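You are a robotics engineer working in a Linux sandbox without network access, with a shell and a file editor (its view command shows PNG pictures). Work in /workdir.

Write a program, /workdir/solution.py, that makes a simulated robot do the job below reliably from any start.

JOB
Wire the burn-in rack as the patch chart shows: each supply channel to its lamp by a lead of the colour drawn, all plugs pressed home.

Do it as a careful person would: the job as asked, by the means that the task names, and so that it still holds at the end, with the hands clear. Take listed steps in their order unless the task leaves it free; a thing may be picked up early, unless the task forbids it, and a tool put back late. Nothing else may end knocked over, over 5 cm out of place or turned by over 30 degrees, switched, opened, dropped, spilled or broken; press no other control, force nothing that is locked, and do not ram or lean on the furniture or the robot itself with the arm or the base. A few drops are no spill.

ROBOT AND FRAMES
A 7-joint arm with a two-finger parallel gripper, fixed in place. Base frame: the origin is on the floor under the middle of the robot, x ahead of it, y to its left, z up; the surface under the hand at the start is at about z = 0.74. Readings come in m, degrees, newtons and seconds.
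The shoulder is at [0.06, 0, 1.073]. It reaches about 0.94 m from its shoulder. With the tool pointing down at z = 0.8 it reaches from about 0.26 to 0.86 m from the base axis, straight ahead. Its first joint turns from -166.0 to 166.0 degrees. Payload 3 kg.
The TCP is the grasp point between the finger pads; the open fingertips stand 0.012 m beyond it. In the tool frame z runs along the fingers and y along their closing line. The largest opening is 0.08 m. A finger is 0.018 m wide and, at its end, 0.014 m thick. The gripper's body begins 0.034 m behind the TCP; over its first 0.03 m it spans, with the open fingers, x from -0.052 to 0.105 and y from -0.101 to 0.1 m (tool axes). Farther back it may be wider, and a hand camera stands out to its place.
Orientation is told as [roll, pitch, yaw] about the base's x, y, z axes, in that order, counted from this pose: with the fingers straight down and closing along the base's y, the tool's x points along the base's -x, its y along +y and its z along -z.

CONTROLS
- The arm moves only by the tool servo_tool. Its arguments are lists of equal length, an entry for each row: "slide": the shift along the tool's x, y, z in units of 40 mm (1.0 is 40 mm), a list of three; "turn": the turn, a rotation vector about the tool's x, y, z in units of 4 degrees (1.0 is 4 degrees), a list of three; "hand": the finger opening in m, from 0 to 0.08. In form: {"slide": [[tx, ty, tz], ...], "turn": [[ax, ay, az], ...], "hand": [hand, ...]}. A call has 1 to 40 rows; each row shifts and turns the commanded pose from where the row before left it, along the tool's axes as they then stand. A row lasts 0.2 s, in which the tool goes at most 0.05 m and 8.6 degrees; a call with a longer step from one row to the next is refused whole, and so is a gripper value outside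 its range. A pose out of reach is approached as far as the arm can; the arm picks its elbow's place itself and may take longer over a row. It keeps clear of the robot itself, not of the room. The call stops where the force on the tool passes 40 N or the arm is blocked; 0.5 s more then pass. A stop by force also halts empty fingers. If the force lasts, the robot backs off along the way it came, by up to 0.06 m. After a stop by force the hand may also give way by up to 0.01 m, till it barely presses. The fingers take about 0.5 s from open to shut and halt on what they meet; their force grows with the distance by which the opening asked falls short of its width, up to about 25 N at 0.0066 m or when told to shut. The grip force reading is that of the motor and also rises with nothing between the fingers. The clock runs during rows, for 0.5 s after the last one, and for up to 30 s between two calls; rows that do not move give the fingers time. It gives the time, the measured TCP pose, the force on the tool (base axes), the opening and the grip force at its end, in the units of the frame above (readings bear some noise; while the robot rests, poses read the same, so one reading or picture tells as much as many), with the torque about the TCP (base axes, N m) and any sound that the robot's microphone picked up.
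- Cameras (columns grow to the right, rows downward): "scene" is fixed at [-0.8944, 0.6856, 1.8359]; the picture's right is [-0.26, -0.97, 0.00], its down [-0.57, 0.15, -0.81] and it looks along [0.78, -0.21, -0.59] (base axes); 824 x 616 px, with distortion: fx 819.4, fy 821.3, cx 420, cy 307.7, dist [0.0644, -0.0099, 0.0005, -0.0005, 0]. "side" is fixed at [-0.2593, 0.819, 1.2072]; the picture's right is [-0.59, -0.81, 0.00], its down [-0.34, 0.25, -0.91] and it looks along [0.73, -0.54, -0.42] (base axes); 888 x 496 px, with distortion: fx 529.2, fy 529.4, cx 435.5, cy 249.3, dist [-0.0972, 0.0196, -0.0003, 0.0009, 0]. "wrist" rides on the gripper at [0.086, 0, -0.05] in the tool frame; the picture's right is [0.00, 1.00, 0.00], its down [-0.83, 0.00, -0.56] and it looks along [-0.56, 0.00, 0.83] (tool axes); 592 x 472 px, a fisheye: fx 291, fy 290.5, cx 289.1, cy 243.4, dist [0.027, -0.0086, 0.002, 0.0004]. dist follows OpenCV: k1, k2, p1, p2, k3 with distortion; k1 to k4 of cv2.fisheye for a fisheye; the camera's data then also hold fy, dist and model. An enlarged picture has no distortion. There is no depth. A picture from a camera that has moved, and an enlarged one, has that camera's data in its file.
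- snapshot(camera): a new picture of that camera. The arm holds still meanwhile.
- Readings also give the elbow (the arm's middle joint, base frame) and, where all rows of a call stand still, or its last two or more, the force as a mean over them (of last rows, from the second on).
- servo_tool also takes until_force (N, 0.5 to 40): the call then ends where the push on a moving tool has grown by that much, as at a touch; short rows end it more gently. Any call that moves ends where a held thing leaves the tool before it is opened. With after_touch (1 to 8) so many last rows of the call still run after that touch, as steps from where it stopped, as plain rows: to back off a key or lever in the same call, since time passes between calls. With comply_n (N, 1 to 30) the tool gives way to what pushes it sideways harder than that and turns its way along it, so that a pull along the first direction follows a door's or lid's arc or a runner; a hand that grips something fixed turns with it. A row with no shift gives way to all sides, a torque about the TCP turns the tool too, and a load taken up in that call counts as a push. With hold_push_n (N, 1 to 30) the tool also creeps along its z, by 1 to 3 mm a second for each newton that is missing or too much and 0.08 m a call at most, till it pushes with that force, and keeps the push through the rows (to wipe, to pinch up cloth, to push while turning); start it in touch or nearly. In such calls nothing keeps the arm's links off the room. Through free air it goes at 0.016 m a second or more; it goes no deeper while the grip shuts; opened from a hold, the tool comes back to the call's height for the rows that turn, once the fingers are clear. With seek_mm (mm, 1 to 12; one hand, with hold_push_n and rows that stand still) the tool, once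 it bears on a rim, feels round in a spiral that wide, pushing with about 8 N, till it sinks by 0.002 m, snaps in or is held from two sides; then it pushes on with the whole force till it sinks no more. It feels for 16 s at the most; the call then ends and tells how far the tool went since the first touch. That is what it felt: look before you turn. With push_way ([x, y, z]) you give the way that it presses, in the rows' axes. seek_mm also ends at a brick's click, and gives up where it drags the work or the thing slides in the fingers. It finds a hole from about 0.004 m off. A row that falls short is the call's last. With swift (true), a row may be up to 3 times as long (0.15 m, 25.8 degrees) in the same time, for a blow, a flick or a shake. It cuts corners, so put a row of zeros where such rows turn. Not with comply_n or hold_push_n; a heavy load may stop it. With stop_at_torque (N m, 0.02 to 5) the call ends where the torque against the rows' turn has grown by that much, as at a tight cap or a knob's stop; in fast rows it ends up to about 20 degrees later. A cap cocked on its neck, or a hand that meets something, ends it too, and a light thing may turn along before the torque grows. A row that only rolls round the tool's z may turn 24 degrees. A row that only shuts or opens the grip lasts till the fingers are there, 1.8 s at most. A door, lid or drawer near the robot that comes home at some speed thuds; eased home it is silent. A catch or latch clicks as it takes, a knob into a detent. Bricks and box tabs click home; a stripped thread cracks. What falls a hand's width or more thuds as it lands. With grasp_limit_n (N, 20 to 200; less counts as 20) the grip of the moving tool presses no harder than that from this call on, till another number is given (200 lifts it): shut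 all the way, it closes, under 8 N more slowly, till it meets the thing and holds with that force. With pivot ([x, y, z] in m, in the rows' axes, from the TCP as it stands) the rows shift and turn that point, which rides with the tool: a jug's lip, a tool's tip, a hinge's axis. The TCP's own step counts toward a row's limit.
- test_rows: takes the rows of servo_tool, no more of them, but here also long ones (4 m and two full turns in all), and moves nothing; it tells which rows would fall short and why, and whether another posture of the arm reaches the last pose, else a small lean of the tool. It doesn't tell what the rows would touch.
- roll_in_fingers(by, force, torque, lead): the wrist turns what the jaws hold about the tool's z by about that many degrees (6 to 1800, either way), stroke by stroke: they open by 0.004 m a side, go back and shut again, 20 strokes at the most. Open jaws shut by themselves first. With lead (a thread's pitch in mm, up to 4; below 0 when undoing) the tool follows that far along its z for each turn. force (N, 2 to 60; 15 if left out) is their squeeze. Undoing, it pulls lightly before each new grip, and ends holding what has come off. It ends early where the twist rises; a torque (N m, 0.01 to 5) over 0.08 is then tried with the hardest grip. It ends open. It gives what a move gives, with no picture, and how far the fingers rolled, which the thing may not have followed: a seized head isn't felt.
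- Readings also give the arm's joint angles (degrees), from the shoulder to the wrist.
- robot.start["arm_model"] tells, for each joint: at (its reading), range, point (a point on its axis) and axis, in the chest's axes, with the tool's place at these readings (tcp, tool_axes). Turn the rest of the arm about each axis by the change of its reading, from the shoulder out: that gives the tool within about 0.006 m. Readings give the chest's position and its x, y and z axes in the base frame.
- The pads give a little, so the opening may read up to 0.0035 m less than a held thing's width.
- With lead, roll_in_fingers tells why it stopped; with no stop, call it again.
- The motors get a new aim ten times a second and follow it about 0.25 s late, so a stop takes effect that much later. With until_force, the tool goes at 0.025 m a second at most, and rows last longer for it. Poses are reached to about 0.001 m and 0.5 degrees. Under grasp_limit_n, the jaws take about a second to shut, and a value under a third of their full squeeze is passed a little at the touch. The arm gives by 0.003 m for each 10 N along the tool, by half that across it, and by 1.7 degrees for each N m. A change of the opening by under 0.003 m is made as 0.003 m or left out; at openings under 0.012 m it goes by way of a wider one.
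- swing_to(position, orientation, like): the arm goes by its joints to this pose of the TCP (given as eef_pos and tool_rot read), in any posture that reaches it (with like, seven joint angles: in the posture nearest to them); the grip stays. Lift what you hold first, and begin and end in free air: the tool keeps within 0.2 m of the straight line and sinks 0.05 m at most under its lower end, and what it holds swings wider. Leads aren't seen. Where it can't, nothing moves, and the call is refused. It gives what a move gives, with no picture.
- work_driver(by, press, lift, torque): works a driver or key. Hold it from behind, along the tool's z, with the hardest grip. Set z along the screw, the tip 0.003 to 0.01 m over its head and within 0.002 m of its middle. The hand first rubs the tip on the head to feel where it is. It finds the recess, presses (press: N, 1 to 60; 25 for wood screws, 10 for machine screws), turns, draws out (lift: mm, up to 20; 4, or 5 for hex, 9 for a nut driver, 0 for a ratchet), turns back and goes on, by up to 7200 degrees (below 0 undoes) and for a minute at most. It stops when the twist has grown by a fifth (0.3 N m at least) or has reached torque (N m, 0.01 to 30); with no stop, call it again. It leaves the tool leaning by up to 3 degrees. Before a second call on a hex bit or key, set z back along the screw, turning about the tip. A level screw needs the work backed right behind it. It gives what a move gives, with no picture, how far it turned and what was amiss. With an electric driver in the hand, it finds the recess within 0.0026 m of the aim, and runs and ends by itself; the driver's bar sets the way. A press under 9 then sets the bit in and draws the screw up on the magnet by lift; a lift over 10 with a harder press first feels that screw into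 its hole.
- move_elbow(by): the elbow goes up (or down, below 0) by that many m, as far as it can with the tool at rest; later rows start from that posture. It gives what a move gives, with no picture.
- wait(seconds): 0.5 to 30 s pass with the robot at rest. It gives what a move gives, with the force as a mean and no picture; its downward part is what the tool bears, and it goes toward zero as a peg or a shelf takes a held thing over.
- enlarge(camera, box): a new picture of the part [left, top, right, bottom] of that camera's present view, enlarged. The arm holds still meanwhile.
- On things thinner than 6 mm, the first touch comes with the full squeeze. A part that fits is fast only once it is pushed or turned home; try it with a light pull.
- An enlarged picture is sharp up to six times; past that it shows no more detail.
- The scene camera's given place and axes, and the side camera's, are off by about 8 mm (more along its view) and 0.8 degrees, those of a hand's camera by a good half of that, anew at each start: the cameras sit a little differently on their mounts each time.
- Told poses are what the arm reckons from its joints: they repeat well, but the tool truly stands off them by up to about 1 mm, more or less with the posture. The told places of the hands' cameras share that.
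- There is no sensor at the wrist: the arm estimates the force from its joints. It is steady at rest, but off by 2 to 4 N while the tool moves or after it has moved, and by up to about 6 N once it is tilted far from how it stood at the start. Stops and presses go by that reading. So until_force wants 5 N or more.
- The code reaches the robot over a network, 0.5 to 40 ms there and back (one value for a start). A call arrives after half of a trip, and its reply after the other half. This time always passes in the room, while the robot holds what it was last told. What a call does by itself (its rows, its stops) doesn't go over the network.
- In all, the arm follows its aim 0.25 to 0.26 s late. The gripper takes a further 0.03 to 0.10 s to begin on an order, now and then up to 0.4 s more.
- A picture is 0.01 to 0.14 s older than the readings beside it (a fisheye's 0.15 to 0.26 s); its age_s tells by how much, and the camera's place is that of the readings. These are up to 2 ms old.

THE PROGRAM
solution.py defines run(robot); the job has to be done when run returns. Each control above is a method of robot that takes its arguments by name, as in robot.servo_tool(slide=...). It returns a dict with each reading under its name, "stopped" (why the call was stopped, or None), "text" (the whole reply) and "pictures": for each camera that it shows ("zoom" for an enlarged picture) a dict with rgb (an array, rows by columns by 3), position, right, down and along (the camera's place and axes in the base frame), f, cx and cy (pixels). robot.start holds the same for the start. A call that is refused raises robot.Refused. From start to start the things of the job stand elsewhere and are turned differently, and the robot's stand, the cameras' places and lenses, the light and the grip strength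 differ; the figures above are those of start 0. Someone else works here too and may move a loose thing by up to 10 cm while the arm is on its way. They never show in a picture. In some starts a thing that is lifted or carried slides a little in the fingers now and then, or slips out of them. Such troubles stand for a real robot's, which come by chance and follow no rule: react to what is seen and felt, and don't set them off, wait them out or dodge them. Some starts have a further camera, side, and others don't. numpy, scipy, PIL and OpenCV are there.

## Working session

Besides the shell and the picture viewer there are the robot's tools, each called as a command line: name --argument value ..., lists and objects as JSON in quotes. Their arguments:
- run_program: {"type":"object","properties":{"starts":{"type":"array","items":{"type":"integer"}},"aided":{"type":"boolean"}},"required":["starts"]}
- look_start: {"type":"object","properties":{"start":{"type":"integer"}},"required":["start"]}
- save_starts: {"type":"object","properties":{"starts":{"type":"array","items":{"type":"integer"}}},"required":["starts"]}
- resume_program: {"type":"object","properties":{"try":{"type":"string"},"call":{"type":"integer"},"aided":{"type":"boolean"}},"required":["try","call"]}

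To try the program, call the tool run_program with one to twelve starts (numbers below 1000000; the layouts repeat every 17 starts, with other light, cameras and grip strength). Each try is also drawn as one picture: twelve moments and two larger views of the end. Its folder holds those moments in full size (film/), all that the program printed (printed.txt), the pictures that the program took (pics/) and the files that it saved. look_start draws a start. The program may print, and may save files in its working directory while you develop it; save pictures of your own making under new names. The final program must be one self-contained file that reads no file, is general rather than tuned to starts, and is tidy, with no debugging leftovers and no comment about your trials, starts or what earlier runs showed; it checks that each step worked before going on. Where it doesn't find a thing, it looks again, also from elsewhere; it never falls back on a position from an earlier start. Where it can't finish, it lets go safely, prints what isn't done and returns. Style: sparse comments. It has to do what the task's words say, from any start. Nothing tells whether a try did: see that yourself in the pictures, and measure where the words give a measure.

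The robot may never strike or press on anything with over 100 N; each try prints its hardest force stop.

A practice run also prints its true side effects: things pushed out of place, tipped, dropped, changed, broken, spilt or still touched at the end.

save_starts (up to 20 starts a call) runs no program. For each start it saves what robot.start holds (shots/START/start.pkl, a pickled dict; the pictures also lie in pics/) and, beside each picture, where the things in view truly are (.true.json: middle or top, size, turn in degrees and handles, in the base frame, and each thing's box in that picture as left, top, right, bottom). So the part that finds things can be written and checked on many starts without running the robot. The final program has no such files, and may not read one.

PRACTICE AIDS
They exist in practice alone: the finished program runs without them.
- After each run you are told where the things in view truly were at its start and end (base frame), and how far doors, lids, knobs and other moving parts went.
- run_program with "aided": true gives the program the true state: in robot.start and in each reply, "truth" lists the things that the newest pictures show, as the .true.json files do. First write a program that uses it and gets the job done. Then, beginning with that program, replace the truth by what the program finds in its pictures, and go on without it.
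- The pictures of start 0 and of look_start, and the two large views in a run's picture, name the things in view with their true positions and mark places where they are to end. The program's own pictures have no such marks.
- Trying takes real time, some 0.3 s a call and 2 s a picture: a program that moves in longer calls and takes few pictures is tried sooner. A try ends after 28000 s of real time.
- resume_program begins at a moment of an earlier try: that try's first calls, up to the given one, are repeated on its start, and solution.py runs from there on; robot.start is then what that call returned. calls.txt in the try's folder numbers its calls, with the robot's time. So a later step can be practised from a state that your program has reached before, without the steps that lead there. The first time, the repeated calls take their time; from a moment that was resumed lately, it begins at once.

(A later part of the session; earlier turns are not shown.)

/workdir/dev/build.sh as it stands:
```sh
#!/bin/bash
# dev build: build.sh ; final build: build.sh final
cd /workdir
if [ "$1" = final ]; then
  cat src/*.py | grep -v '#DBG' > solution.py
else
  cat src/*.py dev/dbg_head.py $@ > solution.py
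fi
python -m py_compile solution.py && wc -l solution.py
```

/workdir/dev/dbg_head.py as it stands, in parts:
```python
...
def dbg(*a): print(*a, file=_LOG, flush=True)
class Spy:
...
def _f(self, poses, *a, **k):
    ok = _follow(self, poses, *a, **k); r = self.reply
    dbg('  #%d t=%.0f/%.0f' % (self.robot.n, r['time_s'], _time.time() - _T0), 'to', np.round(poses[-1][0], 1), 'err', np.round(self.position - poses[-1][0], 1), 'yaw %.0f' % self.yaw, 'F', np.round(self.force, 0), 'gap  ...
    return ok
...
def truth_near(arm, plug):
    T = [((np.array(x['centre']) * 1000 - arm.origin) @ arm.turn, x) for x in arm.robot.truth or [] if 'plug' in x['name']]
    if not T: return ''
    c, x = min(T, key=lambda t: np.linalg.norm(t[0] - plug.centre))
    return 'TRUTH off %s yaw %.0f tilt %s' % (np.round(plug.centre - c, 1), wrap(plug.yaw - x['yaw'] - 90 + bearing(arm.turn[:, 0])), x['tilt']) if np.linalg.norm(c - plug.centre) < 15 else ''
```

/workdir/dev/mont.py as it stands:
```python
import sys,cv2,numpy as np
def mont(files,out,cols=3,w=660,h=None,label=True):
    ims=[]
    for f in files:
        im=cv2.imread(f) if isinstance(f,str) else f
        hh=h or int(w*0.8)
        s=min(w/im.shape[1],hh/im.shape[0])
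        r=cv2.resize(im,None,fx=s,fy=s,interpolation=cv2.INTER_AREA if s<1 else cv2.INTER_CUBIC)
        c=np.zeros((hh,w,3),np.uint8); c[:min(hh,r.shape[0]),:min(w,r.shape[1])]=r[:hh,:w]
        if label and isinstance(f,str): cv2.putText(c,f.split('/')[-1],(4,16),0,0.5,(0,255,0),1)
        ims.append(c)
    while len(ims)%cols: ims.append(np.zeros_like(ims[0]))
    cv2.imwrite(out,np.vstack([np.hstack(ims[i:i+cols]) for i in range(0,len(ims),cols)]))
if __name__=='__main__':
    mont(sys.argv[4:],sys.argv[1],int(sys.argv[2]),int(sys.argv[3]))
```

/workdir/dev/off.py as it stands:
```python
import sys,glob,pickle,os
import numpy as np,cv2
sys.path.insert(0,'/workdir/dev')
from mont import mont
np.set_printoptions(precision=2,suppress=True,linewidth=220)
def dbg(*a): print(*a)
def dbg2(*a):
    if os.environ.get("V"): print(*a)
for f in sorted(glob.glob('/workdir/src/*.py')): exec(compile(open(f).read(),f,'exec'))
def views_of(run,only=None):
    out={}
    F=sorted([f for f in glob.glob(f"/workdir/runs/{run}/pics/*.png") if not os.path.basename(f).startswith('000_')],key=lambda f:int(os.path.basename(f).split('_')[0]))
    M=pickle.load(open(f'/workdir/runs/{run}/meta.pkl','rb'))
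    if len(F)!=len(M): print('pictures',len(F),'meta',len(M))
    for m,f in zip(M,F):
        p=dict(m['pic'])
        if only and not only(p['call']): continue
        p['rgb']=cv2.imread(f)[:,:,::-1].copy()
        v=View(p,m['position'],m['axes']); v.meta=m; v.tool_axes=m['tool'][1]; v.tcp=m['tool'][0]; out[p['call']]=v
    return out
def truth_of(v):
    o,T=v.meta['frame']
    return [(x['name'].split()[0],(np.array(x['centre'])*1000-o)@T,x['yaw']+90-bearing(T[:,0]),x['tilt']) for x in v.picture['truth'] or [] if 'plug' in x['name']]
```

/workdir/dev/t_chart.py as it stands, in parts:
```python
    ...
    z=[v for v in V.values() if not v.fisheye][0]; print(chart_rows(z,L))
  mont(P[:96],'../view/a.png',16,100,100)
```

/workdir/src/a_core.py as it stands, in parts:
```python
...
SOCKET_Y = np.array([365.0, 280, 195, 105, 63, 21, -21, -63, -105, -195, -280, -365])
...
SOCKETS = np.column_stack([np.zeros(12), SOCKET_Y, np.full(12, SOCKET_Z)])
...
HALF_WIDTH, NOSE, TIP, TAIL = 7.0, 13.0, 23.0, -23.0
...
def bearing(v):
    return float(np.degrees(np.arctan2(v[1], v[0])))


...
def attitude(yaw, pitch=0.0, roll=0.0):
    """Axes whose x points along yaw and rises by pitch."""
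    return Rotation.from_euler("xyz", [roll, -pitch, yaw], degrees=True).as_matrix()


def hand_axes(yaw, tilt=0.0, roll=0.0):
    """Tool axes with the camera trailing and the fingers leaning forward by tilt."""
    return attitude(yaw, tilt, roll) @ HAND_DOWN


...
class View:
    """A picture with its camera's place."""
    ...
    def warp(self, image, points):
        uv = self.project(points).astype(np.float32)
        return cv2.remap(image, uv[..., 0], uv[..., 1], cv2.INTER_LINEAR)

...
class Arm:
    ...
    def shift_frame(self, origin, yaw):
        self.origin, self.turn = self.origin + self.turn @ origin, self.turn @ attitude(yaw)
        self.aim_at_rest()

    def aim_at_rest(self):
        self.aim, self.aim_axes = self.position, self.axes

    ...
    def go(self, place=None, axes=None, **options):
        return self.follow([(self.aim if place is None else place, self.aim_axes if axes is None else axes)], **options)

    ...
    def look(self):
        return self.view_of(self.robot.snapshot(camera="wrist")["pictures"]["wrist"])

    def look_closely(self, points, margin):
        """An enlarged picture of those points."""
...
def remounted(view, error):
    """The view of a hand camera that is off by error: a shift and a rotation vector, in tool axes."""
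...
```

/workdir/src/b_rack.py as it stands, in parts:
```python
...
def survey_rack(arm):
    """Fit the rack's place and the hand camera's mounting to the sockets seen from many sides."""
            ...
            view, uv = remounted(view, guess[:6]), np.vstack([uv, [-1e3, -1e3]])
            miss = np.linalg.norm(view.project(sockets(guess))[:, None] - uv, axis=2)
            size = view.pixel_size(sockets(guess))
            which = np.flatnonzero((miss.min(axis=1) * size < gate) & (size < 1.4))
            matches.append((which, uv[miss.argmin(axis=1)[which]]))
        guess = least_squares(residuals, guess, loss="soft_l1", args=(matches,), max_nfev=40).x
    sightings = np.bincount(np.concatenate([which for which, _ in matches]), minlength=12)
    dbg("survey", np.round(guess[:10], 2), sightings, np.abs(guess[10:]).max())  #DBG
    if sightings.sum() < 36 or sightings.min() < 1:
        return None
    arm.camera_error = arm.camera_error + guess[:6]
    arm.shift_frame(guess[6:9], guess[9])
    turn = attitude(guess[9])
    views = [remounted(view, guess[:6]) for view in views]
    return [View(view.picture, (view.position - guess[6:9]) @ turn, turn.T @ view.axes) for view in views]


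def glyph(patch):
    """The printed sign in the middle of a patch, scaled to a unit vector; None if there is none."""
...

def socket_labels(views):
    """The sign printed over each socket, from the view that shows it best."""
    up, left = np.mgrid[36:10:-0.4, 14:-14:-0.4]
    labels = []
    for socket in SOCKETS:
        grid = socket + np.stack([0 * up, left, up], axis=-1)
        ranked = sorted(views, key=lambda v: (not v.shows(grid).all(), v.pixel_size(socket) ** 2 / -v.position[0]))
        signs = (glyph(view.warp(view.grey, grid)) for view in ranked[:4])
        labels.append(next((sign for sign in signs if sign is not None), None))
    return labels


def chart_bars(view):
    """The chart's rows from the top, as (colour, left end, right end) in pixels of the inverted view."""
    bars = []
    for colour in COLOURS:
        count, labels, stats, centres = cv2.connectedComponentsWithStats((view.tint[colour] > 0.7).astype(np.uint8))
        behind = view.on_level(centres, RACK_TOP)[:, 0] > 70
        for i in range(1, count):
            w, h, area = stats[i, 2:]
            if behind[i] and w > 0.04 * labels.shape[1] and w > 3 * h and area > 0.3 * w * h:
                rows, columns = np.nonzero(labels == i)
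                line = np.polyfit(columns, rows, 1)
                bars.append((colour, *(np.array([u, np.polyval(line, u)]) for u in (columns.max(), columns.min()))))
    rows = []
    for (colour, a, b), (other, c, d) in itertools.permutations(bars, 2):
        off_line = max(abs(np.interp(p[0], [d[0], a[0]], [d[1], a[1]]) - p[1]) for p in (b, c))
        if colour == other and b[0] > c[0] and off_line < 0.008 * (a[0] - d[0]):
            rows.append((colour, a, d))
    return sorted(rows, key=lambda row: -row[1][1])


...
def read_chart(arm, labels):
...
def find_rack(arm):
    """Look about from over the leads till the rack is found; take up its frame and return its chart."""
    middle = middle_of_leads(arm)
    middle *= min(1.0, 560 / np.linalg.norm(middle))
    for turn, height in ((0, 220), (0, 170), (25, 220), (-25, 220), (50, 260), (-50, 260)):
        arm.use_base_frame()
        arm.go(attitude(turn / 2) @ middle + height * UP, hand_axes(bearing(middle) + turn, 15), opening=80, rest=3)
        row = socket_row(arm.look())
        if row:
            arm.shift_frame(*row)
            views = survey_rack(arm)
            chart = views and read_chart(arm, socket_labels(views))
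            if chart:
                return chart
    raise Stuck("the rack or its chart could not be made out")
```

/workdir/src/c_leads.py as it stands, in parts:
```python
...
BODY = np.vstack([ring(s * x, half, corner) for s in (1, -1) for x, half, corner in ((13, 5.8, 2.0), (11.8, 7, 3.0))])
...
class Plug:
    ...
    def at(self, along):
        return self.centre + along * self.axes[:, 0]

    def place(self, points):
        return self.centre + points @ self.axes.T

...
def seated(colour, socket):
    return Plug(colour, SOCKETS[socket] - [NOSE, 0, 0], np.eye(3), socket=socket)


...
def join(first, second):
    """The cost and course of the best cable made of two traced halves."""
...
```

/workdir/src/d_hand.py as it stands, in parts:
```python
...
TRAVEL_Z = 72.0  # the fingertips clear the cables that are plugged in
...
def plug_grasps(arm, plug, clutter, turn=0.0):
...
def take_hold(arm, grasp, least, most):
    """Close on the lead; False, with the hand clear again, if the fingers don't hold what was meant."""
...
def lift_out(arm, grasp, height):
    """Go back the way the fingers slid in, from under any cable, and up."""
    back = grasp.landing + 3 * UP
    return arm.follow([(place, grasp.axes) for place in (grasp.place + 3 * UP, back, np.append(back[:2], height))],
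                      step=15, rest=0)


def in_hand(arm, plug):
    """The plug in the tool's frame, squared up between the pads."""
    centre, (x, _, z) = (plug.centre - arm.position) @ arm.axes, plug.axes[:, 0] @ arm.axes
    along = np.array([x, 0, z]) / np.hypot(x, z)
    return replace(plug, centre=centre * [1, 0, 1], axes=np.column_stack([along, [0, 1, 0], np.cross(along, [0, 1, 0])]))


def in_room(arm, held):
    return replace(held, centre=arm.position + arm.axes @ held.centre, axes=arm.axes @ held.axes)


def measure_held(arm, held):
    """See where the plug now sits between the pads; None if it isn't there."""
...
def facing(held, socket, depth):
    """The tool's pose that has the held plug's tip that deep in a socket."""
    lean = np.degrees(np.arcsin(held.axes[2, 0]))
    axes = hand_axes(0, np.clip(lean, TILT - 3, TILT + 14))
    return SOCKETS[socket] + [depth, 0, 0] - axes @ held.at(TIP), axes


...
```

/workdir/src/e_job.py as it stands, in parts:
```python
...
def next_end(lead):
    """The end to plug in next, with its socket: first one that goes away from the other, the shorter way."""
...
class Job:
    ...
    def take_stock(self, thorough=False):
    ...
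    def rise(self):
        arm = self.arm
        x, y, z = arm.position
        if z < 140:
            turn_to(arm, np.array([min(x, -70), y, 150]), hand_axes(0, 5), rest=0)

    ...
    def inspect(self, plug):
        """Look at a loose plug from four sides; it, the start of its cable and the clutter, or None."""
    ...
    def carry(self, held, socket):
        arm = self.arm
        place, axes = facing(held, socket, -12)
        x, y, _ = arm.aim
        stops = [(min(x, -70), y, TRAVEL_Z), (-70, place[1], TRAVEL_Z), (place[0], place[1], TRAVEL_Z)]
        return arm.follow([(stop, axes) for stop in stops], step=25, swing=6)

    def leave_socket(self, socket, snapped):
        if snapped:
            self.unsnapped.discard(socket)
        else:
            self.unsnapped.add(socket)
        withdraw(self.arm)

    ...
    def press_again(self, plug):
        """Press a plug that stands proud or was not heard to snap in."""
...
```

View /workdir/view/a.png

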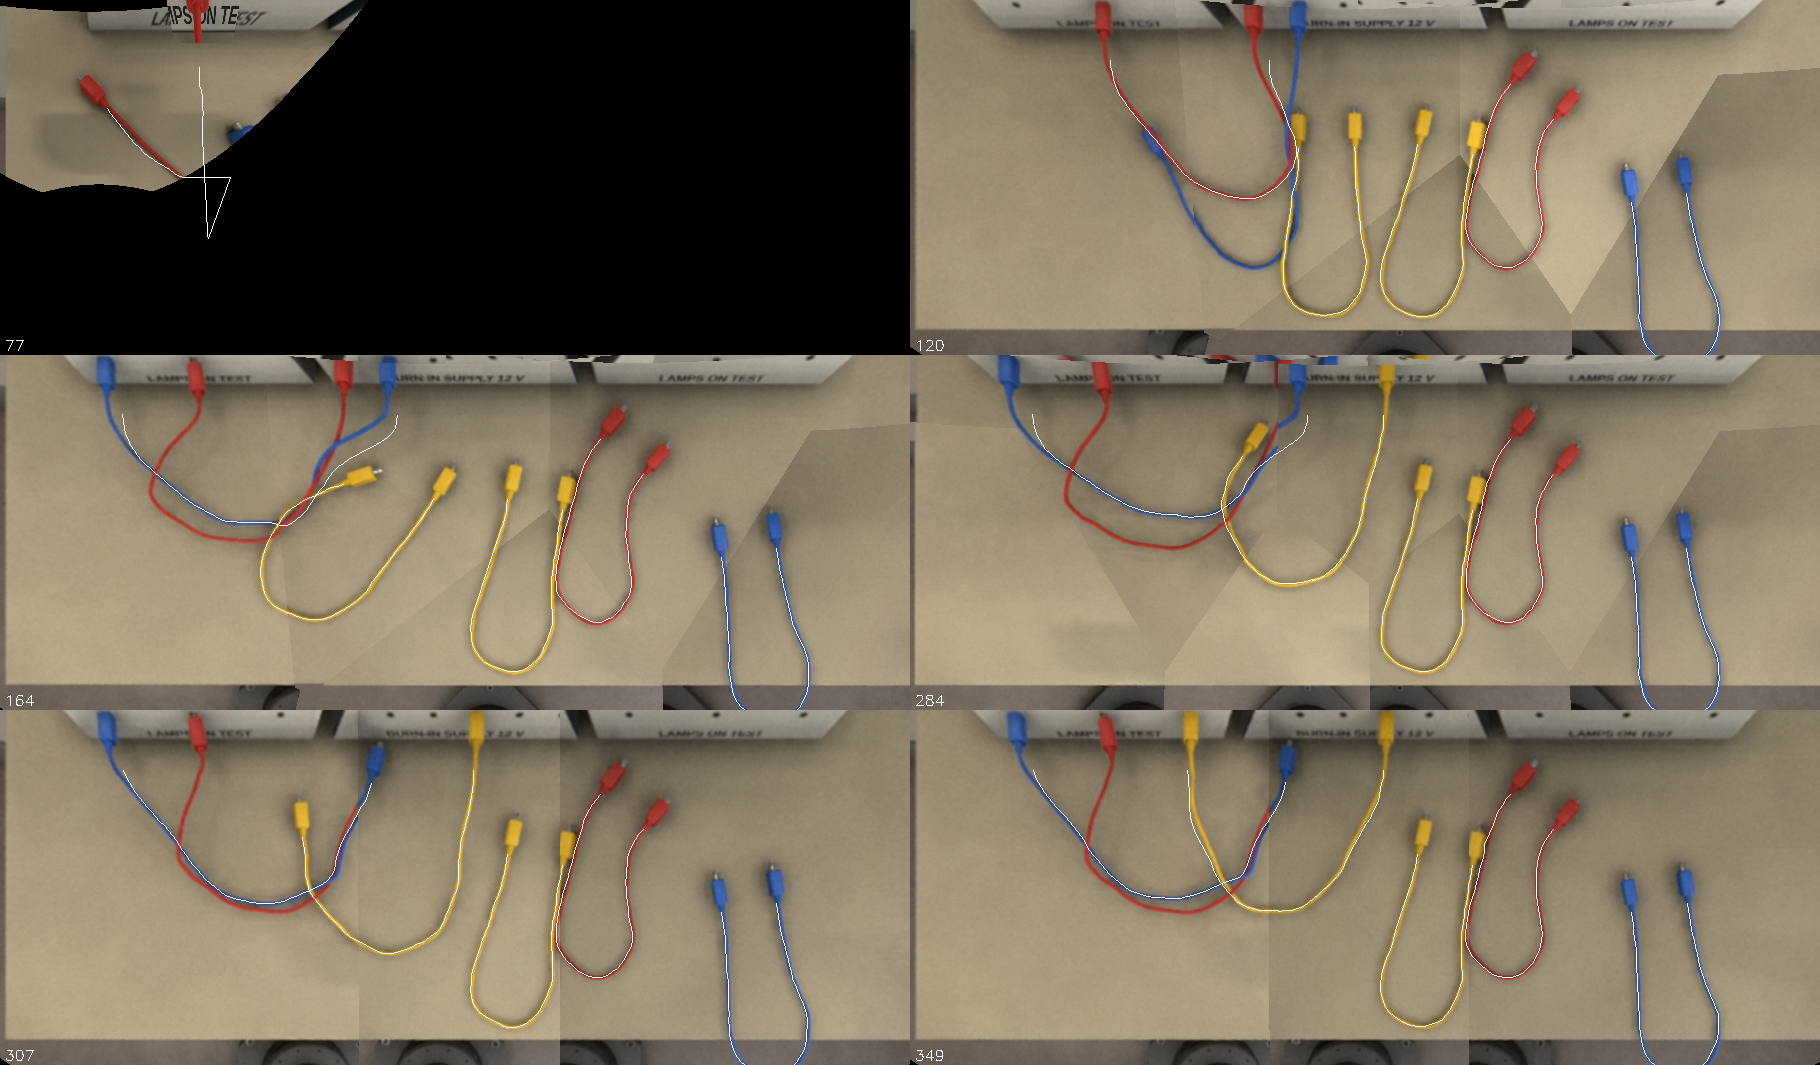

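```bash
cd /workdir; grep -n "pop\|FAILED\|thud" runs/008_start*/log.txt | cut -c10-190; for s in 0 2 4 6; do echo == $s; grep "^CONNECT\|ASIDE\|OUTCOME\|^PRESS\|^UNPLUG\|  grasp" runs/008_start$s/log.txt | tr -s ' ' | awk '/^CONNECT|^PRESS|^UNPLUG/{printf "\n"} {printf "%s",$0}' | sed 's/grasp \[[^]]*\]//; s/clutter [0-9]*//; s/CONNECT//; s/OUTCOME//' | cut -c1-220; done
```

```text
start2/log.txt:244:  #239 t=408/656 to [-19.6 -63.   47.5] err [-5.4 -0.7  1.2] yaw -0 F [-0. -0. -2.] gap 13.3 snap FAILED stopped in row 6: the force on the tool changed by as muc
start2/log.txt:246:  #240 t=410/657 to [-37.6 -63.   47.5] err [ 0.3  0.1 -0.4] yaw -0 F [ 1. -0. -2.] gap 13.3 pop 
start2/log.txt:250:  #244 t=414/664 to [-20.4 -63.   47.3] err [-8.5 -1.4  0.4] yaw 0 F [-0. -1. -2.] gap 13.3  FAILED stopped in row 6: the force on the tool changed by as much as 
start2/log.txt:258:  #250 t=421/675 to [-38.8 -63.   47.4] err [2.  1.6 0.7] yaw -0 F [ 2. -2. -1.] gap 13.3 pop 
start2/log.txt:262:  #254 t=426/683 to [-21.2 -63.   46. ] err [-8.  -1.2  0.9] yaw -0 F [-1.  0.  3.] gap 13.3  FAILED stopped in row 7: the force on the tool changed by as much as
start2/log.txt:268:  #259 t=432/693 to [-21.3 -61.5  47.5] err [-7.1 -2.4  0.1] yaw -0 F [-2. -2.  2.] gap 13.3  FAILED stopped in row 6: the force on the tool changed by as much as
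start2/log.txt:274:  #264 t=438/702 to [-21.  -64.5  47.6] err [-6.6  0.4 -0.3] yaw -0 F [-1.  1. -1.] gap 13.3  FAILED stopped in row 7: the force on the tool changed by as much as
start2/log.txt:446:  #422 t=708/1092 to [-39.3 350.7 170. ] err [ -6.6 -38.8   7.3] yaw 0 F [ 0. -0.  0.] gap 21.2  FAILED None
start3/log.txt:23:  #29 t=47/77 to [ 10.  338.5 170. ] err [-15.1 -12.4   9.2] yaw 0 F [-2.  1. -1.] gap 79.9  FAILED None
start3/log.txt:53:  #57 t=97/152 to [ 10.  398.1 170. ] err [-16.6 -67.7  10.6] yaw -0 F [-1. -0. -0.] gap 21.5  FAILED None
start3/log.txt:217:  #224 t=382/627 to [-102.1  104.4   19.9] err [-0.1  0.1  7.4] yaw -64 F [-1.  0.  1.] gap 26.1  FAILED stopped in row 2: the force on the tool changed by as muc
start3/log.txt:287:  #298 t=513/835 to [-166.7   75.6   21.9] err [29.2 24.1  8.4] yaw -9 F [3. 1. 1.] gap 3.0  FAILED stopped in row 17: the force on the tool changed by as much as
start3/log.txt:290:  #301 t=518/850 to [-135.2  100.2  150. ] err [-1.6  1.4 -2.8] yaw 0 F [ 4.  4. -6.] gap 15.5 pop 
start3/log.txt:359:  #374 t=641/1024 to [-30.5  85.   30.6] err [-3.5 -7.9 -0.1] yaw 6 F [-2. -3.  0.] gap 25.7  FAILED stopped in row 6: the force on the tool changed by as much as
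start3/log.txt:637:  #661 t=1124/1844 to [-149.1  -74.2  150. ] err [-1.3  0.6 -0.4] yaw 0 F [-1. -1. -0.] gap 15.8 pop 
start4/log.txt:378:  #360 t=610/932 to [ 10.  237.1 170. ] err [-29.5 -94.5  19.9] yaw -0 F [-2. -1.  1.] gap 21.1  FAILED None
start4/log.txt:380:  #364 t=613/937 to [-30.  307.1 140. ] err [ -0.6 -85.4  -0.3] yaw 0 F [-0.  1. -0.] gap 21.1  FAILED None
start4/log.txt:388:  #372 t=624/957 to [-37.3 365.   72. ] err [-33.5 -71.    0.3] yaw 0 F [0. 1. 0.] gap 13.4  FAILED None
start4/log.txt:443:  #428 t=729/1085 to [ 10.  303.1 170. ] err [ -38.9 -146.    28. ] yaw -0 F [-1. -0. -0.] gap 21.1  FAILED None
start4/log.txt:445:  #432 t=732/1089 to [-54.2 373.1 140. ] err [  -0.1 -128.8    0.4] yaw -0 F [ 1. -0. -0.] gap 21.1  FAILED None
start4/log.txt:446:  #434 t=733/1091 to [-89.2 303.1  80. ] err [ 31.4 -52.6  53.3] yaw -0 F [1. 1. 0.] gap 21.1  FAILED None
start4/log.txt:449:  #436 t=735/1094 to [-94.2 302.7  72. ] err [ 33.6 -50.2  57.4] yaw -0 F [1. 0. 0.] gap 26.2  FAILED None
start6/log.txt:152:  #159 t=279/417 to [-19.9 307.1 170. ] err [-25.7   2.9   7.5] yaw -0 F [-0. -0. -0.] gap 21.1  FAILED None
start6/log.txt:182:  #187 t=326/494 to [-28.6 363.6 170. ] err [-12.6 -62.2   9.6] yaw 0 F [0. 1. 0.] gap 21.4  FAILED None
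start6/log.txt:229:  #234 t=402/616 to [-19.4  63.   50.5] err [-6.   0.8 -0.6] yaw 0 F [-0. -2. -1.] gap 13.3  FAILED stopped in row 3: the force on the tool changed by as much as 
== 0

 blue [-132.1 150.09 6.64] 2 try 1  slide [0. 0. 0.] cost 0.0   home
 blue [-126.98 212.96 6.84] A try 1  slide [0. 0. 0.] cost 0.0   home
 yellow [-102.78 19.5 6.79] 4 try 1  slide [0. 0. 0.] cost 0.0   home
 yellow [-114.95 80.75 6.75] C try 1  slide [0. 0. 0.] cost 0.0   home
 red [-160.6 291.16 7.07] 1 try 1  slide [-11.27 -8.31 0. ] cost 4.6   home
 red [-184.92 345.58 6.4 ] B try 1  slide [0. 0. 0.] cost 0.0   home
 yellow [-90.45 -37.64 7.21] 3 try 1  slide [ -2. -17.35 13.69] cost 9.6   home
 yellow [ -98.74 -105.19 6.56] D try 1  slide [0. 0. 0.] cost 0.0   home
 blue [ -67.01 -318.5 6.97] 6 try 1  slide [0. 0. 0.] cost 0.0   home
 blue [ -91.43 -375.32 6.75] E try 1  slide [0. 0. 0.] cost 0.0   home
 red [-112.03 -172.62 6.9 ] 5 try 1  slide [-7. -0.19 0. ] cost 4.6   home
 red [-103.5 -225.48 7.61] F try 1  slide [ 52.24 -20.18 0. ] cost 13.8   home
PRESS 4 [-14.89 -21.15 41.85]
== 2

 yellow [-125.7 -10.66 6.93] 3 try 1  slide [0. 0. 0.] cost 0.0   home
 yellow [-99.78 -67.6 6.73] D try 1  slide [0. 0. 0.] cost 0.0   home
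 yellow [-72.55 131.85 6.95] C try 1  slide [0. 0. 0.] cost 0.0   home
 yellow [-83.37 71. 6.55] 4 try 1  slide [0. 0. 0.] cost 0.0   home
 blue [ -82.23 -318.75 7.04] 6 try 1  slide [0. 0. 0.] cost 0.0   home
 blue [ -96.92 -377.06 7.89] E try 1  slide [0. 0. 0.] cost 0.0   home
 red [ -83.33 -175.06 6.3 ] 5 try 1  slide [-62.94 -2.68 0. ] cost 38.0  ASIDE [-101.6 32.37 6.5 ] yaw -31 slide [-24.07 14.3 0. ] cost 22.7 to [-100. -70.06 7. ]
 red [-184.62 -109.41 6.37] 5 try 2  slide [-36.87 20.12 0. ] cost 8.3   None
 red [-105.58 -64.43 6.79] 5 try 3  slide [0. 0. 0.] cost 0.0   home
 red [ -82.03 -204.43 6.78] F try 1  slide [ -0.95 -21.24 10.03] cost 19.4   home
 blue [-168.19 75.23 6.48] 2 try 1  slide [34.73 -4.3 0. ] cost 8.6   home
 blue [-129.31 130.71 6.61] A try 1  slide [0. 0. 0.] cost 0.0   home
 red [-162.9 292.78 6.27] 1 try 1  slide [0. 0. 0.] cost 0.0   home
 red [-139.32 350.67 6.58] B try 1  slide [0. 0. 0.] cost 0.0   home
== 4

 yellow [-98. 26.61 6.75] 4 try 1  slide [0. 0. 0.] cost 0.0   home
 yellow [-80.64 85.79 7.09] C try 1  slide [0. 0. 0.] cost 0.0   home
 red [-114.38 287.35 7.16] 1 try 1  slide [0. 0. 0.] cost 0.0   home
 red [-103.68 345.96 7.55] B try 1  slide [0. 0. 0.] cost 0.0   home
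 yellow [-120.02 -51.64 6.9 ] 3 try 1  slide [0. 0. 0.] cost 0.0   home
 yellow [-108.19 -112.81 7.17] D try 1  slide [0. 0. 0.] cost 0.0   home
 blue [ -79.37 -307.44 6.67] 6 try 1  slide [0. 0. 0.] cost 0.0   home
 blue [-153.13 -337.86 5.97] E try 1  slide [0. 0. 0.] cost 0.0   home
 red [ -46.32 -157.38 7.47] 5 try 1  slide [0. 0. 0.] cost 0.0   home
 red [ -42.77 -219.67 6.72] F try 1  slide [ -1.88 -15.89 13.93] cost 7.1   home
PRESS D [ -16.24 -194.45 41.6 ]
 blue [-61.13 174.95 7.1 ] 2 try 1  slide [ 12.97 -16.84 13.86] cost 10.0   home
 blue [-57.42 237.08 6.86] A try 1  slide [0. 0. 0.] cost 0.0   False
PRESS C [-14.24 195. 41.97]
 blue [-89.16 303.06 7.4 ] A try 2  slide [0. 0. 0.] cost 0.0 
== 6

 yellow [-79.64 19.53 7.17] 4 try 1  slide [0. 0. 0.] cost 0.0   home
 yellow [-93.4 80.38 6.82] C try 1  slide [0. 0. 0.] cost 0.0   home
PRESS C [-14.93 194.93 41.89]
PRESS C [-14.58 194.96 42. ]
 red [-119.94 307.12 7.65] 1 try 1  slide [0. 0. 0.] cost 0.0   home
 red [-128.6 363.57 7.15] B try 1  slide [0. 0. 0.] cost 0.0   home
 blue [-82.51 117.28 7.01] 2 try 1  slide [-8.11 25.12 13.81] cost 11.3   home
 blue [-74.89 182.33 6.34] A try 1  slide [-28.41 20.44 0. ] cost 17.9   home
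 yellow [ -68.18 -122.84 7.03] D try 1  slide [0. 0. 0.] cost 0.0   home
 yellow [-75.79 -61.71 7.13] 3 try 1  slide [0. 0. 0.] cost 0.0   home
 blue [-107.86 -307.68 7.06] 6 try 1  slide [0. 0. 0.] cost 0.0   home
 blue [-111.13 -368.59 6.5 ] E try 1  slide [0. 0. 0.] cost 0.0   home
 red [-104.93 -175.79 7.97] 5 try 1  slide [19.61 19.69 13.89] cost 13.3   home
 red [-107.23 -241.52 7.11] F try 1  slide [28.62 14.86 14.04] cost 9.8   home
PRESS C [-14.32 194.99 41.99]
PRESS 3 [-14.27 20.59 42.04]
PRESS C [-14.21 195.04 42.06]
PRESS C [-14.23 194.98 42.01]
PRESS 3 [-14.52 20.68 41.98]
PRESS 3 [-14.24 20.81 41.87]
PRESS 3 [-14.46 20.79 41.97]
PRESS 3 [-14.28 20.63 41.96]
```

```bash
cd /workdir; sed -n '226,282p' runs/008_start2/log.txt | cut -c1-165; sed -n '220,236p' runs/008_start6/log.txt | cut -c1-165
```

```text
   blue ['6-1.1 0.82', 'E-0.9 0.84', '-132,128,6/-5 0.85', '-168,75,6/-6 0.41'] [-4, 613, 613]
CONNECT red [-184.62 -109.41    6.37] 5 try 2
  #221 t=381/612 to [ -84.6 -109.4  170. ] err [ 0.7 -0.6  0.5] yaw -0 F [ 1. -2. -2.] gap 15.9  
  #223 t=382/615 to [-149.6  -39.4  140. ] err [ 0.6 -0.4 -0.2] yaw -0 F [ 1. -0.  0.] gap 15.9  
  #225 t=384/618 to [-149.6 -179.4  140. ] err [ 0.2 -0.2 -0.3] yaw -0 F [-0. -0. -3.] gap 15.9  
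  #227 t=386/620 to [-184.6 -109.4   80. ] err [ 0.3 -0.6  0.4] yaw 0 F [ 2. -1. -0.] gap 15.9  
  inspect 228 [-183.65 -109.31    7.21] yaw -29 pitch 2 [0.6, 0.74, 0.67, 0.81] TRUTH off [0.6 0.4 0.7] yaw -1 tilt 90
  grasp [-186.28 -107.87   15.6 ] slide [-36.87  20.12   0.  ] cost 8.3 clutter 1242
  #229 t=389/624 to [-237.5  -79.9   72. ] err [ 0.3 -0.3 -0.5] yaw -28 F [ 2. -1. -1.] gap 26.1  
  #230 t=392/626 to [-223.1  -87.7   15.6] err [0.5 0.4 0. ] yaw -28 F [ 2. -1. -1.] gap 26.1  
  #231 t=395/631 to [-186.3 -107.9   15.6] err [0.8 0.2 0.4] yaw -29 F [ 0.  0. -0.] gap 26.1  
  #232 t=396/634 to [-185.9 -107.8   15.8] err [ 0.4 -0.   0.5] yaw -29 F [1. 0. 2.] gap 13.3  
  #233 t=399/638 to [-223.1  -87.7   72. ] err [-0.4 -0.3 -0.7] yaw -29 F [-0. -1. -1.] gap 13.3  
  #234 t=402/645 to [-37. -63.  72.] err [-0.5 -1.1 -0.6] yaw -0 F [ 1. -1. -3.] gap 13.3  
  #235 t=404/648 to [-37.  -63.   51.2] err [ 0.1 -0.  -0.1] yaw 0 F [ 0. -1. -0.] gap 13.3  
   held [ 0.32 -0.    9.39] -> [-0.45  0.68  6.11] pitch -0.0 -> -7.1 [0.53, 0.4, 0.53, 0.47, 0.28, 0.52, 0.0] TRUTH off [-8.4  0.1  3.8] yaw -1 tilt 89
  #237 t=405/652 to [-28.6 -63.   47.5] err [-2.6 -1.1 -0.1] yaw -0 F [-4. -2. -1.] gap 13.3  
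  #238 t=407/653 to [-28.6 -63.   47.5] err [-1.8 -1.1  0.3] yaw -0 F [-12.  -4.   0.] gap 13.3  
  #239 t=408/656 to [-19.6 -63.   47.5] err [-5.4 -0.7  1.2] yaw -0 F [-0. -0. -2.] gap 13.3 snap FAILED stopped in row 6: the force on the tool changed by as much a
   depth 0.6 F [-0.42 -0.42 -1.6 ]
  #240 t=410/657 to [-37.6 -63.   47.5] err [ 0.3  0.1 -0.4] yaw -0 F [ 1. -0. -2.] gap 13.3 pop 
   held [-0.45  0.    6.11] -> [-1.11  0.47  6.23] pitch 0.1 -> -1.1 [0.56, 0.58, 0.53, 0.35, 0.57, 0.53, 0.0] TRUTH off [-8.2  0.7  3.2] yaw -1 tilt 94
  #242 t=411/660 to [-29.4 -63.   47.3] err [-2.  -1.2 -0. ] yaw 0 F [-6. -0. -2.] gap 13.3  
  #243 t=412/661 to [-29.4 -63.   47.3] err [-2.  -1.2 -0. ] yaw 0 F [-6. -0. -2.] gap 13.3  
  #244 t=414/664 to [-20.4 -63.   47.3] err [-8.5 -1.4  0.4] yaw 0 F [-0. -1. -2.] gap 13.3  FAILED stopped in row 6: the force on the tool changed by as much as was
   depth -2.6 F [-0.14 -1.41 -1.8 ]
  #245 t=415/665 to [-38.4 -63.   47.3] err [ 0.2 -0.5 -0.5] yaw 0 F [ 2. -3. -3.] gap 13.3  
   held [-1.11  0.    6.23] -> [-1.46  0.55  6.41] pitch -0.2 -> 0.2 [0.58, 0.58, 0.54, 0.4, 0.54, 0.55, 0.0] TRUTH off [-7.2  0.2  2.9] yaw -1 tilt 96
  #247 t=417/669 to [-29.8 -63.   48.9] err [-1.3 -0.9 -1.4] yaw -0 F [-4. -2. -2.] gap 13.3  
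  #248 t=418/670 to [-29.8 -63.   48.9] err [-0.5 -0.9 -1.2] yaw -0 F [-7. -3. -4.] gap 13.3  
  #249 t=420/673 to [-20.8 -63.   48.9] err [-3.7 -0.9 -0.1] yaw 0 F [-18.  -2.  -1.] gap 13.3 snap 
   depth 2.3 F [-18.24  -1.82  -1.  ]
  #250 t=421/675 to [-38.8 -63.   47.4] err [2.  1.6 0.7] yaw -0 F [ 2. -2. -1.] gap 13.3 pop 
   held [-1.46  0.    6.41] -> [-1.63  0.56  6.71] pitch 0.2 -> -1.4 [0.59, 0.59, 0.55, 0.38, 0.58, 0.57, 0.0] TRUTH off [-6.9  0.8  3. ] yaw -1 tilt 94
  #252 t=423/679 to [-30.2 -63.   46. ] err [-1.  -0.9  1.3] yaw -0 F [-3. -0.  0.] gap 13.3  
  #253 t=424/680 to [-30.2 -63.   46. ] err [-0.8 -0.9  1.2] yaw -0 F [-6. -1.  3.] gap 13.3  
  #254 t=426/683 to [-21.2 -63.   46. ] err [-8.  -1.2  0.9] yaw -0 F [-1.  0.  3.] gap 13.3  FAILED stopped in row 7: the force on the tool changed by as much as wa
   depth -2.0 F [-0.64  0.35  2.9 ]
  #255 t=427/685 to [-39.2 -63.   47.5] err [ 0.5  0.1 -0.6] yaw -0 F [ 4. -2. -1.] gap 13.3  
   held [-1.63  0.    6.71] -> [-1.91  0.49  6.76] pitch -0.4 -> 1.0 [0.59, 0.61, 0.54, 0.45, 0.59, 0.49, 0.0] TRUTH off [-7.   0.7  2.9] yaw -1 tilt 97
  #257 t=429/688 to [-30.3 -61.5  47.5] err [-1.  -2.2 -0.1] yaw -0 F [-3. -2. -0.] gap 13.3  
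  #258 t=430/690 to [-30.3 -61.5  47.5] err [-0.4 -2.3 -0. ] yaw -0 F [-4. -7. -0.] gap 13.3  
  #259 t=432/693 to [-21.3 -61.5  47.5] err [-7.1 -2.4  0.1] yaw -0 F [-2. -2.  2.] gap 13.3  FAILED stopped in row 6: the force on the tool changed by as much as wa
   depth -1.1 F [-2.05 -1.77  2.  ]
  #260 t=433/695 to [-39.3 -63.   47.5] err [ 0.5  0.1 -0.2] yaw -0 F [-0. -1. -1.] gap 13.3  
   held [-1.91  0.    6.76] -> [-1.64  0.58  6.63] pitch -0.1 -> 0.3 [0.61, 0.61, 0.58, 0.4, 0.58, 0.53, 0.0] TRUTH off [-6.2  0.9  2.3] yaw -1 tilt 96
  #262 t=435/699 to [-30.  -64.5  47.6] err [-0.8  0.1 -0.3] yaw 0 F [-1.  1.  0.] gap 13.3  
  #263 t=436/700 to [-30.  -64.5  47.6] err [-0.6  0.3 -0.4] yaw -0 F [-3.  2. -2.] gap 13.3  
  #264 t=438/702 to [-21.  -64.5  47.6] err [-6.6  0.4 -0.3] yaw -0 F [-1.  1. -1.] gap 13.3  FAILED stopped in row 7: the force on the tool changed by as much as wa
   depth -0.7 F [-0.64  0.64 -1.4 ]
  #265 t=439/704 to [-39.  -63.   47.6] err [ 0.3 -0.1 -0.7] yaw -0 F [ 0. -2.  1.] gap 13.3  
  OUTCOME None
  #266 t=441/707 to [-115.   -64.4   72. ] err [ 0.1 -0.   0.1] yaw 0 F [ 1. -2. -3.] gap 13.3  
  #267 t=444/711 to [-115.   -64.4   21.3] err [ 1.  -0.4 -0.5] yaw 0 F [1. 0. 0.] gap 13.3  
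  #268 t=445/712 to [-114.5  -64.6   21.1] err [ 0.5 -0.2 -0.2] yaw 0 F [1. 0. 1.] gap 21.2  
  #269 t=447/713 to [-127.   -64.7   82. ] err [ 0.2 -0.2  0.3] yaw 0 F [ 1. -2. -0.] gap 21.2  
  #270 t=448/715 to [-126.8  -64.9  150. ] err [ 0.1  0.3 -0.4] yaw -0 F [-0.  0.  0.] gap 21.2  
  #225 t=387/580 to [-92.9 144.7  29.7] err [-0.2  0.1  0.2] yaw -35 F [-1.  0. -0.] gap 26.2  
  #226 t=389/585 to [-84.8 119.6  29.7] err [-0.1  0.2  0.5] yaw -35 F [ 1. -0. -2.] gap 26.2  
  #227 t=391/588 to [-84.8 119.6  15.9] err [ 0.3 -0.5 -0.2] yaw -35 F [ 0.  0. -1.] gap 26.2  
  #228 t=392/591 to [-84.7 119.3  15.8] err [ 0.1 -0.3 -0.1] yaw -35 F [-0. -0. -1.] gap 13.3  
  #229 t=394/595 to [-92.9 144.7  72. ] err [ 0.2 -0.3 -0.4] yaw -35 F [ 1. -1. -2.] gap 13.3  
  #230 t=398/605 to [-37.5  63.   72. ] err [ 0.2  0.6 -0.4] yaw -0 F [ 0. -2. -2.] gap 13.3  
  #231 t=399/608 to [-37.5  63.   50.3] err [ 0.5 -0.2  0.5] yaw 0 F [-0. -1. -3.] gap 13.3  
   held [-0.44  0.    8.64] -> [-0.38  0.45  8.79] pitch 0.0 -> 0.5 [0.94] TRUTH off [ 1.  -0.1  1.3] yaw -1 tilt 90
  #233 t=400/613 to [-28.4  63.   50.5] err [-0.3 -0.2 -0.6] yaw 0 F [-1. -1. -3.] gap 13.3  
  #234 t=402/616 to [-19.4  63.   50.5] err [-6.   0.8 -0.6] yaw 0 F [-0. -2. -1.] gap 13.3  FAILED stopped in row 3: the force on the tool changed by as much as was
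   depth -0.1 F [-0.14 -1.84 -0.7 ]
  #235 t=403/618 to [-37.4  63.   50.5] err [ 0.3 -0.8  0.5] yaw -0 F [ 1. -1. -1.] gap 13.3  
   held [-0.38  0.    8.79] -> [-0.34  0.67  8.71] pitch -0.1 -> 0.1 [0.89] TRUTH off [0.8 0.9 1.6] yaw -1 tilt 90
  #237 t=404/623 to [-28.3  63.   50.4] err [ 0.3 -0.6 -0.3] yaw -0 F [-0. -2. -1.] gap 13.3  
  #238 t=406/627 to [-19.3  63.   50.4] err [-1.8 -0.3  0.8] yaw -0 F [-9. -2.  2.] gap 13.3  
   depth 4.2 F [-8.56 -2.19  2.5 ]
  #239 t=409/631 to [-9.8 63.  50.4] err [-5.9 -0.2  0.7] yaw -0 F [-22.  -4.   4.] gap 13.3 snap 
```

```bash
cd /workdir/dev; cat > t_held.py <<'EOF'
# t_held.py RUN CALL... : show the pictures of held plugs
from off import *
ims=[]
for a in sys.argv[1:]:
    if 'start' in a: run=a; continue
    v=views_of(run,lambda c:c==int(a))[int(a)]
    im=v.rgb[:,:,::-1].copy(); cv2.putText(im,run+' '+a,(4,24),0,0.8,(0,255,0),2); ims.append(im)
mont(ims,'../view/a.png',4,440,440)
EOF
python t_held.py 008_start2 228 236 241 261 008_start6 232 236 008_start4 435 367
```

```text
(no output)
```

View /workdir/view/a.png

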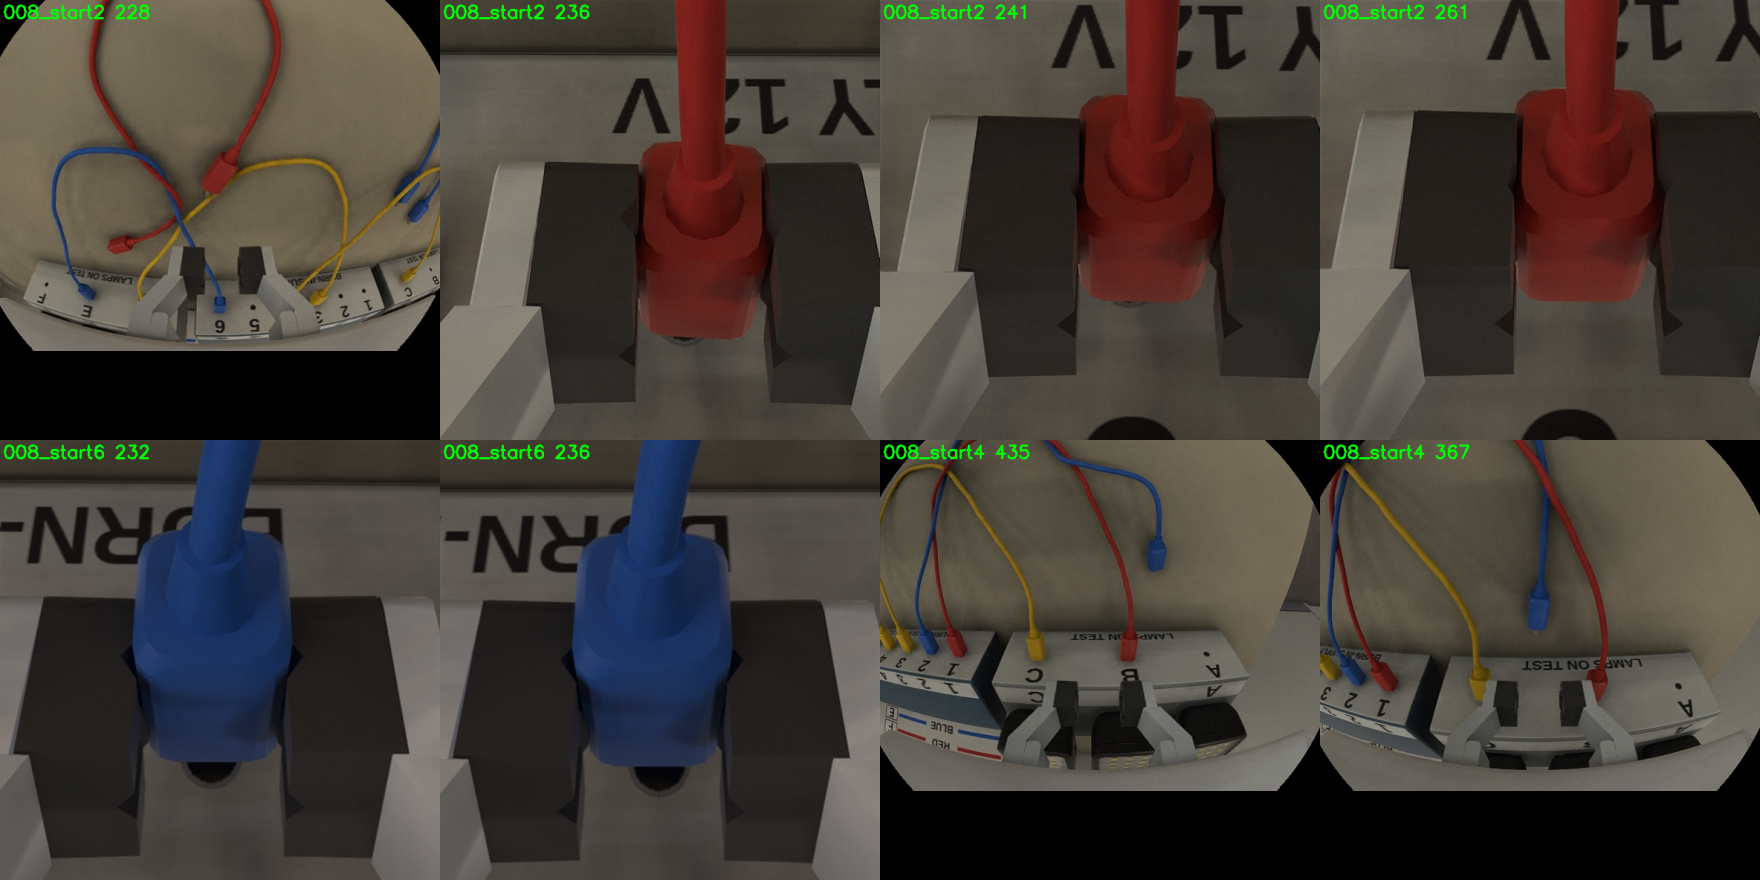

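```bash
cd /workdir; python - <<'EOF'
def sub(f, a, b):
    s=open(f).read(); assert s.count(a)==1, (f,a); open(f,'w').write(s.replace(a,b))
sub('dev/dbg_head.py',"'gap %.1f' % self.gap, self.heard,","'gap %.1f' % self.gap, 'J', ' '.join('%d' % j for j in r['joint angles']), self.heard,")
B='src/b_rack.py'
sub(B,'''    if sightings.sum() < 36 or sightings.min() < 1:
        return None
    arm.camera_error = arm.camera_error + guess[:6]
    arm.shift_frame(guess[6:9], guess[9])
    turn = attitude(guess[9])
    views = [remounted(view, guess[:6]) for view in views]
    return [View(view.picture, (view.position - guess[6:9]) @ turn, turn.T @ view.axes) for view in views]
''','''    if sightings.sum() < 36 or sightings.min() < 1:
        return False
    arm.camera_error = arm.camera_error + guess[:6]
    arm.shift_frame(guess[6:9], guess[9])
    return True
''')
s=open(B).read(); i=s.index('def socket_labels'); j=s.index('def chart_bars')
s=s[:i]+'''def socket_labels(arm):
    """The sign printed over each socket."""
    up, left = np.mgrid[36:10:-0.4, 14:-14:-0.4]
    grids, labels = SOCKETS[:, None, None] + np.stack([0 * up, left, up], axis=-1), []
    for panel in np.split(grids, [3, 9]):
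        arm.go((-110, 0.9 * panel[..., 1].mean(), 150), hand_axes(0, 25), rest=3)
        view = arm.look_closely(panel.reshape(-1, 3), 10)
        labels += [glyph(view.warp(view.grey, grid)) for grid in panel]
    return labels


'''+s[j:]
open(B,'w').write(s)
sub(B,'''            views = survey_rack(arm)
            chart = views and read_chart(arm, socket_labels(views))
''','''            chart = survey_rack(arm) and read_chart(arm, socket_labels(arm))
''')
EOF
cat > dev/x1.py <<'EOF'
def run(robot):
    robot = Spy(robot); job = Job(robot); arm = job.arm
    job.chart = find_rack(arm); dbg(job.chart)
    def J(tag): dbg(tag, arm.reply['joint angles'], arm.reply['elbow'], arm.position, arm.reply['time_s'], arm.reply['stopped'])
    arm.go((-130, 0, 270), hand_axes(0, -15)); J('mid')
    arm.reply = robot.move_elbow(by=0.3); J('elbow up'); dbg(arm.reply['text'])
    for p, t in (((-130, 220, 270), -15), ((-130, -220, 270), -15), ((-130, 0, 270), -15), ((-100, 300, 80), 14), ((-40, 365, 80), 14), ((-100, -300, 80), 14), ((-40, -365, 80), 14), ((-130, 0, 270), -15)):
        arm.go(p, hand_axes(0, t))
    p = (arm.origin + arm.turn @ arm.aim) / 1000
    b = bearing(p)
    arm.reply = robot.swing_to(position=list(p), orientation=list(arm.reply['tool_rot']), like=[b, 0, 0, 120, 0, 60, b - 45]); J('swing'); dbg(arm.reply['text'])
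    arm.aim_at_rest()
    for p, t in (((-130, 220, 270), -15), ((-130, -220, 270), -15), ((-130, 0, 270), -15), ((-100, 300, 80), 14), ((-40, 365, 80), 14), ((-100, -300, 80), 14), ((-40, -365, 80), 14), ((-130, 0, 270), -15)):
        arm.go(p, hand_axes(0, t))
    job.take_stock()
    lead = [l for l in job.leads if l.ends[0].colour == 'yellow'][0]; plug, socket = next_end(lead)
    seen, cable, clutter = job.inspect(plug)
    grasp = min(plug_grasps(arm, seen, clutter), key=lambda g: g.cost)
    take_hold(arm, grasp, 12, 15.5); held = in_hand(arm, seen); lift_out(arm, grasp, TRAVEL_Z); job.carry(held, socket)
    arm.go(*facing(held, socket, -12), step=15, rest=3); held = measure_held(arm, held)
    arm.go(*facing(held, socket, -3), step=5)
    def T():
        v = arm.look(); dbg('  tip', in_room(arm, held).at(TIP), truth_near(arm, in_room(arm, held)))
    for d in (3, 6, 8, 9, 10, 11, 12, 13, 14, 15, 16, 14, 12, 10, 9, 8, 7, 6, 5, 4):
        arm.go(*facing(held, socket, d), step=1.5, rest=3); T()
    for d in (7, 9, 10, 11):
        arm.go(*facing(held, socket, d), step=1.5, rest=3); T()
    job.leave_socket(socket, False)
    job.take_stock(); job.take_stock(True)
    y = SOCKET_Y[socket]
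    for x, t in ((60, -30), (20, -15)):
        arm.go((x, y, 175), hand_axes(0, t), rest=3); arm.look_closely(seated('yellow', socket).place(BODY), 20); T()
    dbg(robot.truth)
    job.rise(); arm.go((-70, y, 175), hand_axes(0, 0))
    job.press_again(seated('yellow', socket))
    job.take_stock(); job.take_stock(True)
    for x, t in ((60, -30), (20, -15)):
        arm.go((x, y, 175), hand_axes(0, t), rest=3); arm.look_closely(seated('yellow', socket).place(BODY), 20); T()
    dbg(robot.truth)
EOF
dev/build.sh dev/x1.py
```

```text
1273 solution.py
```

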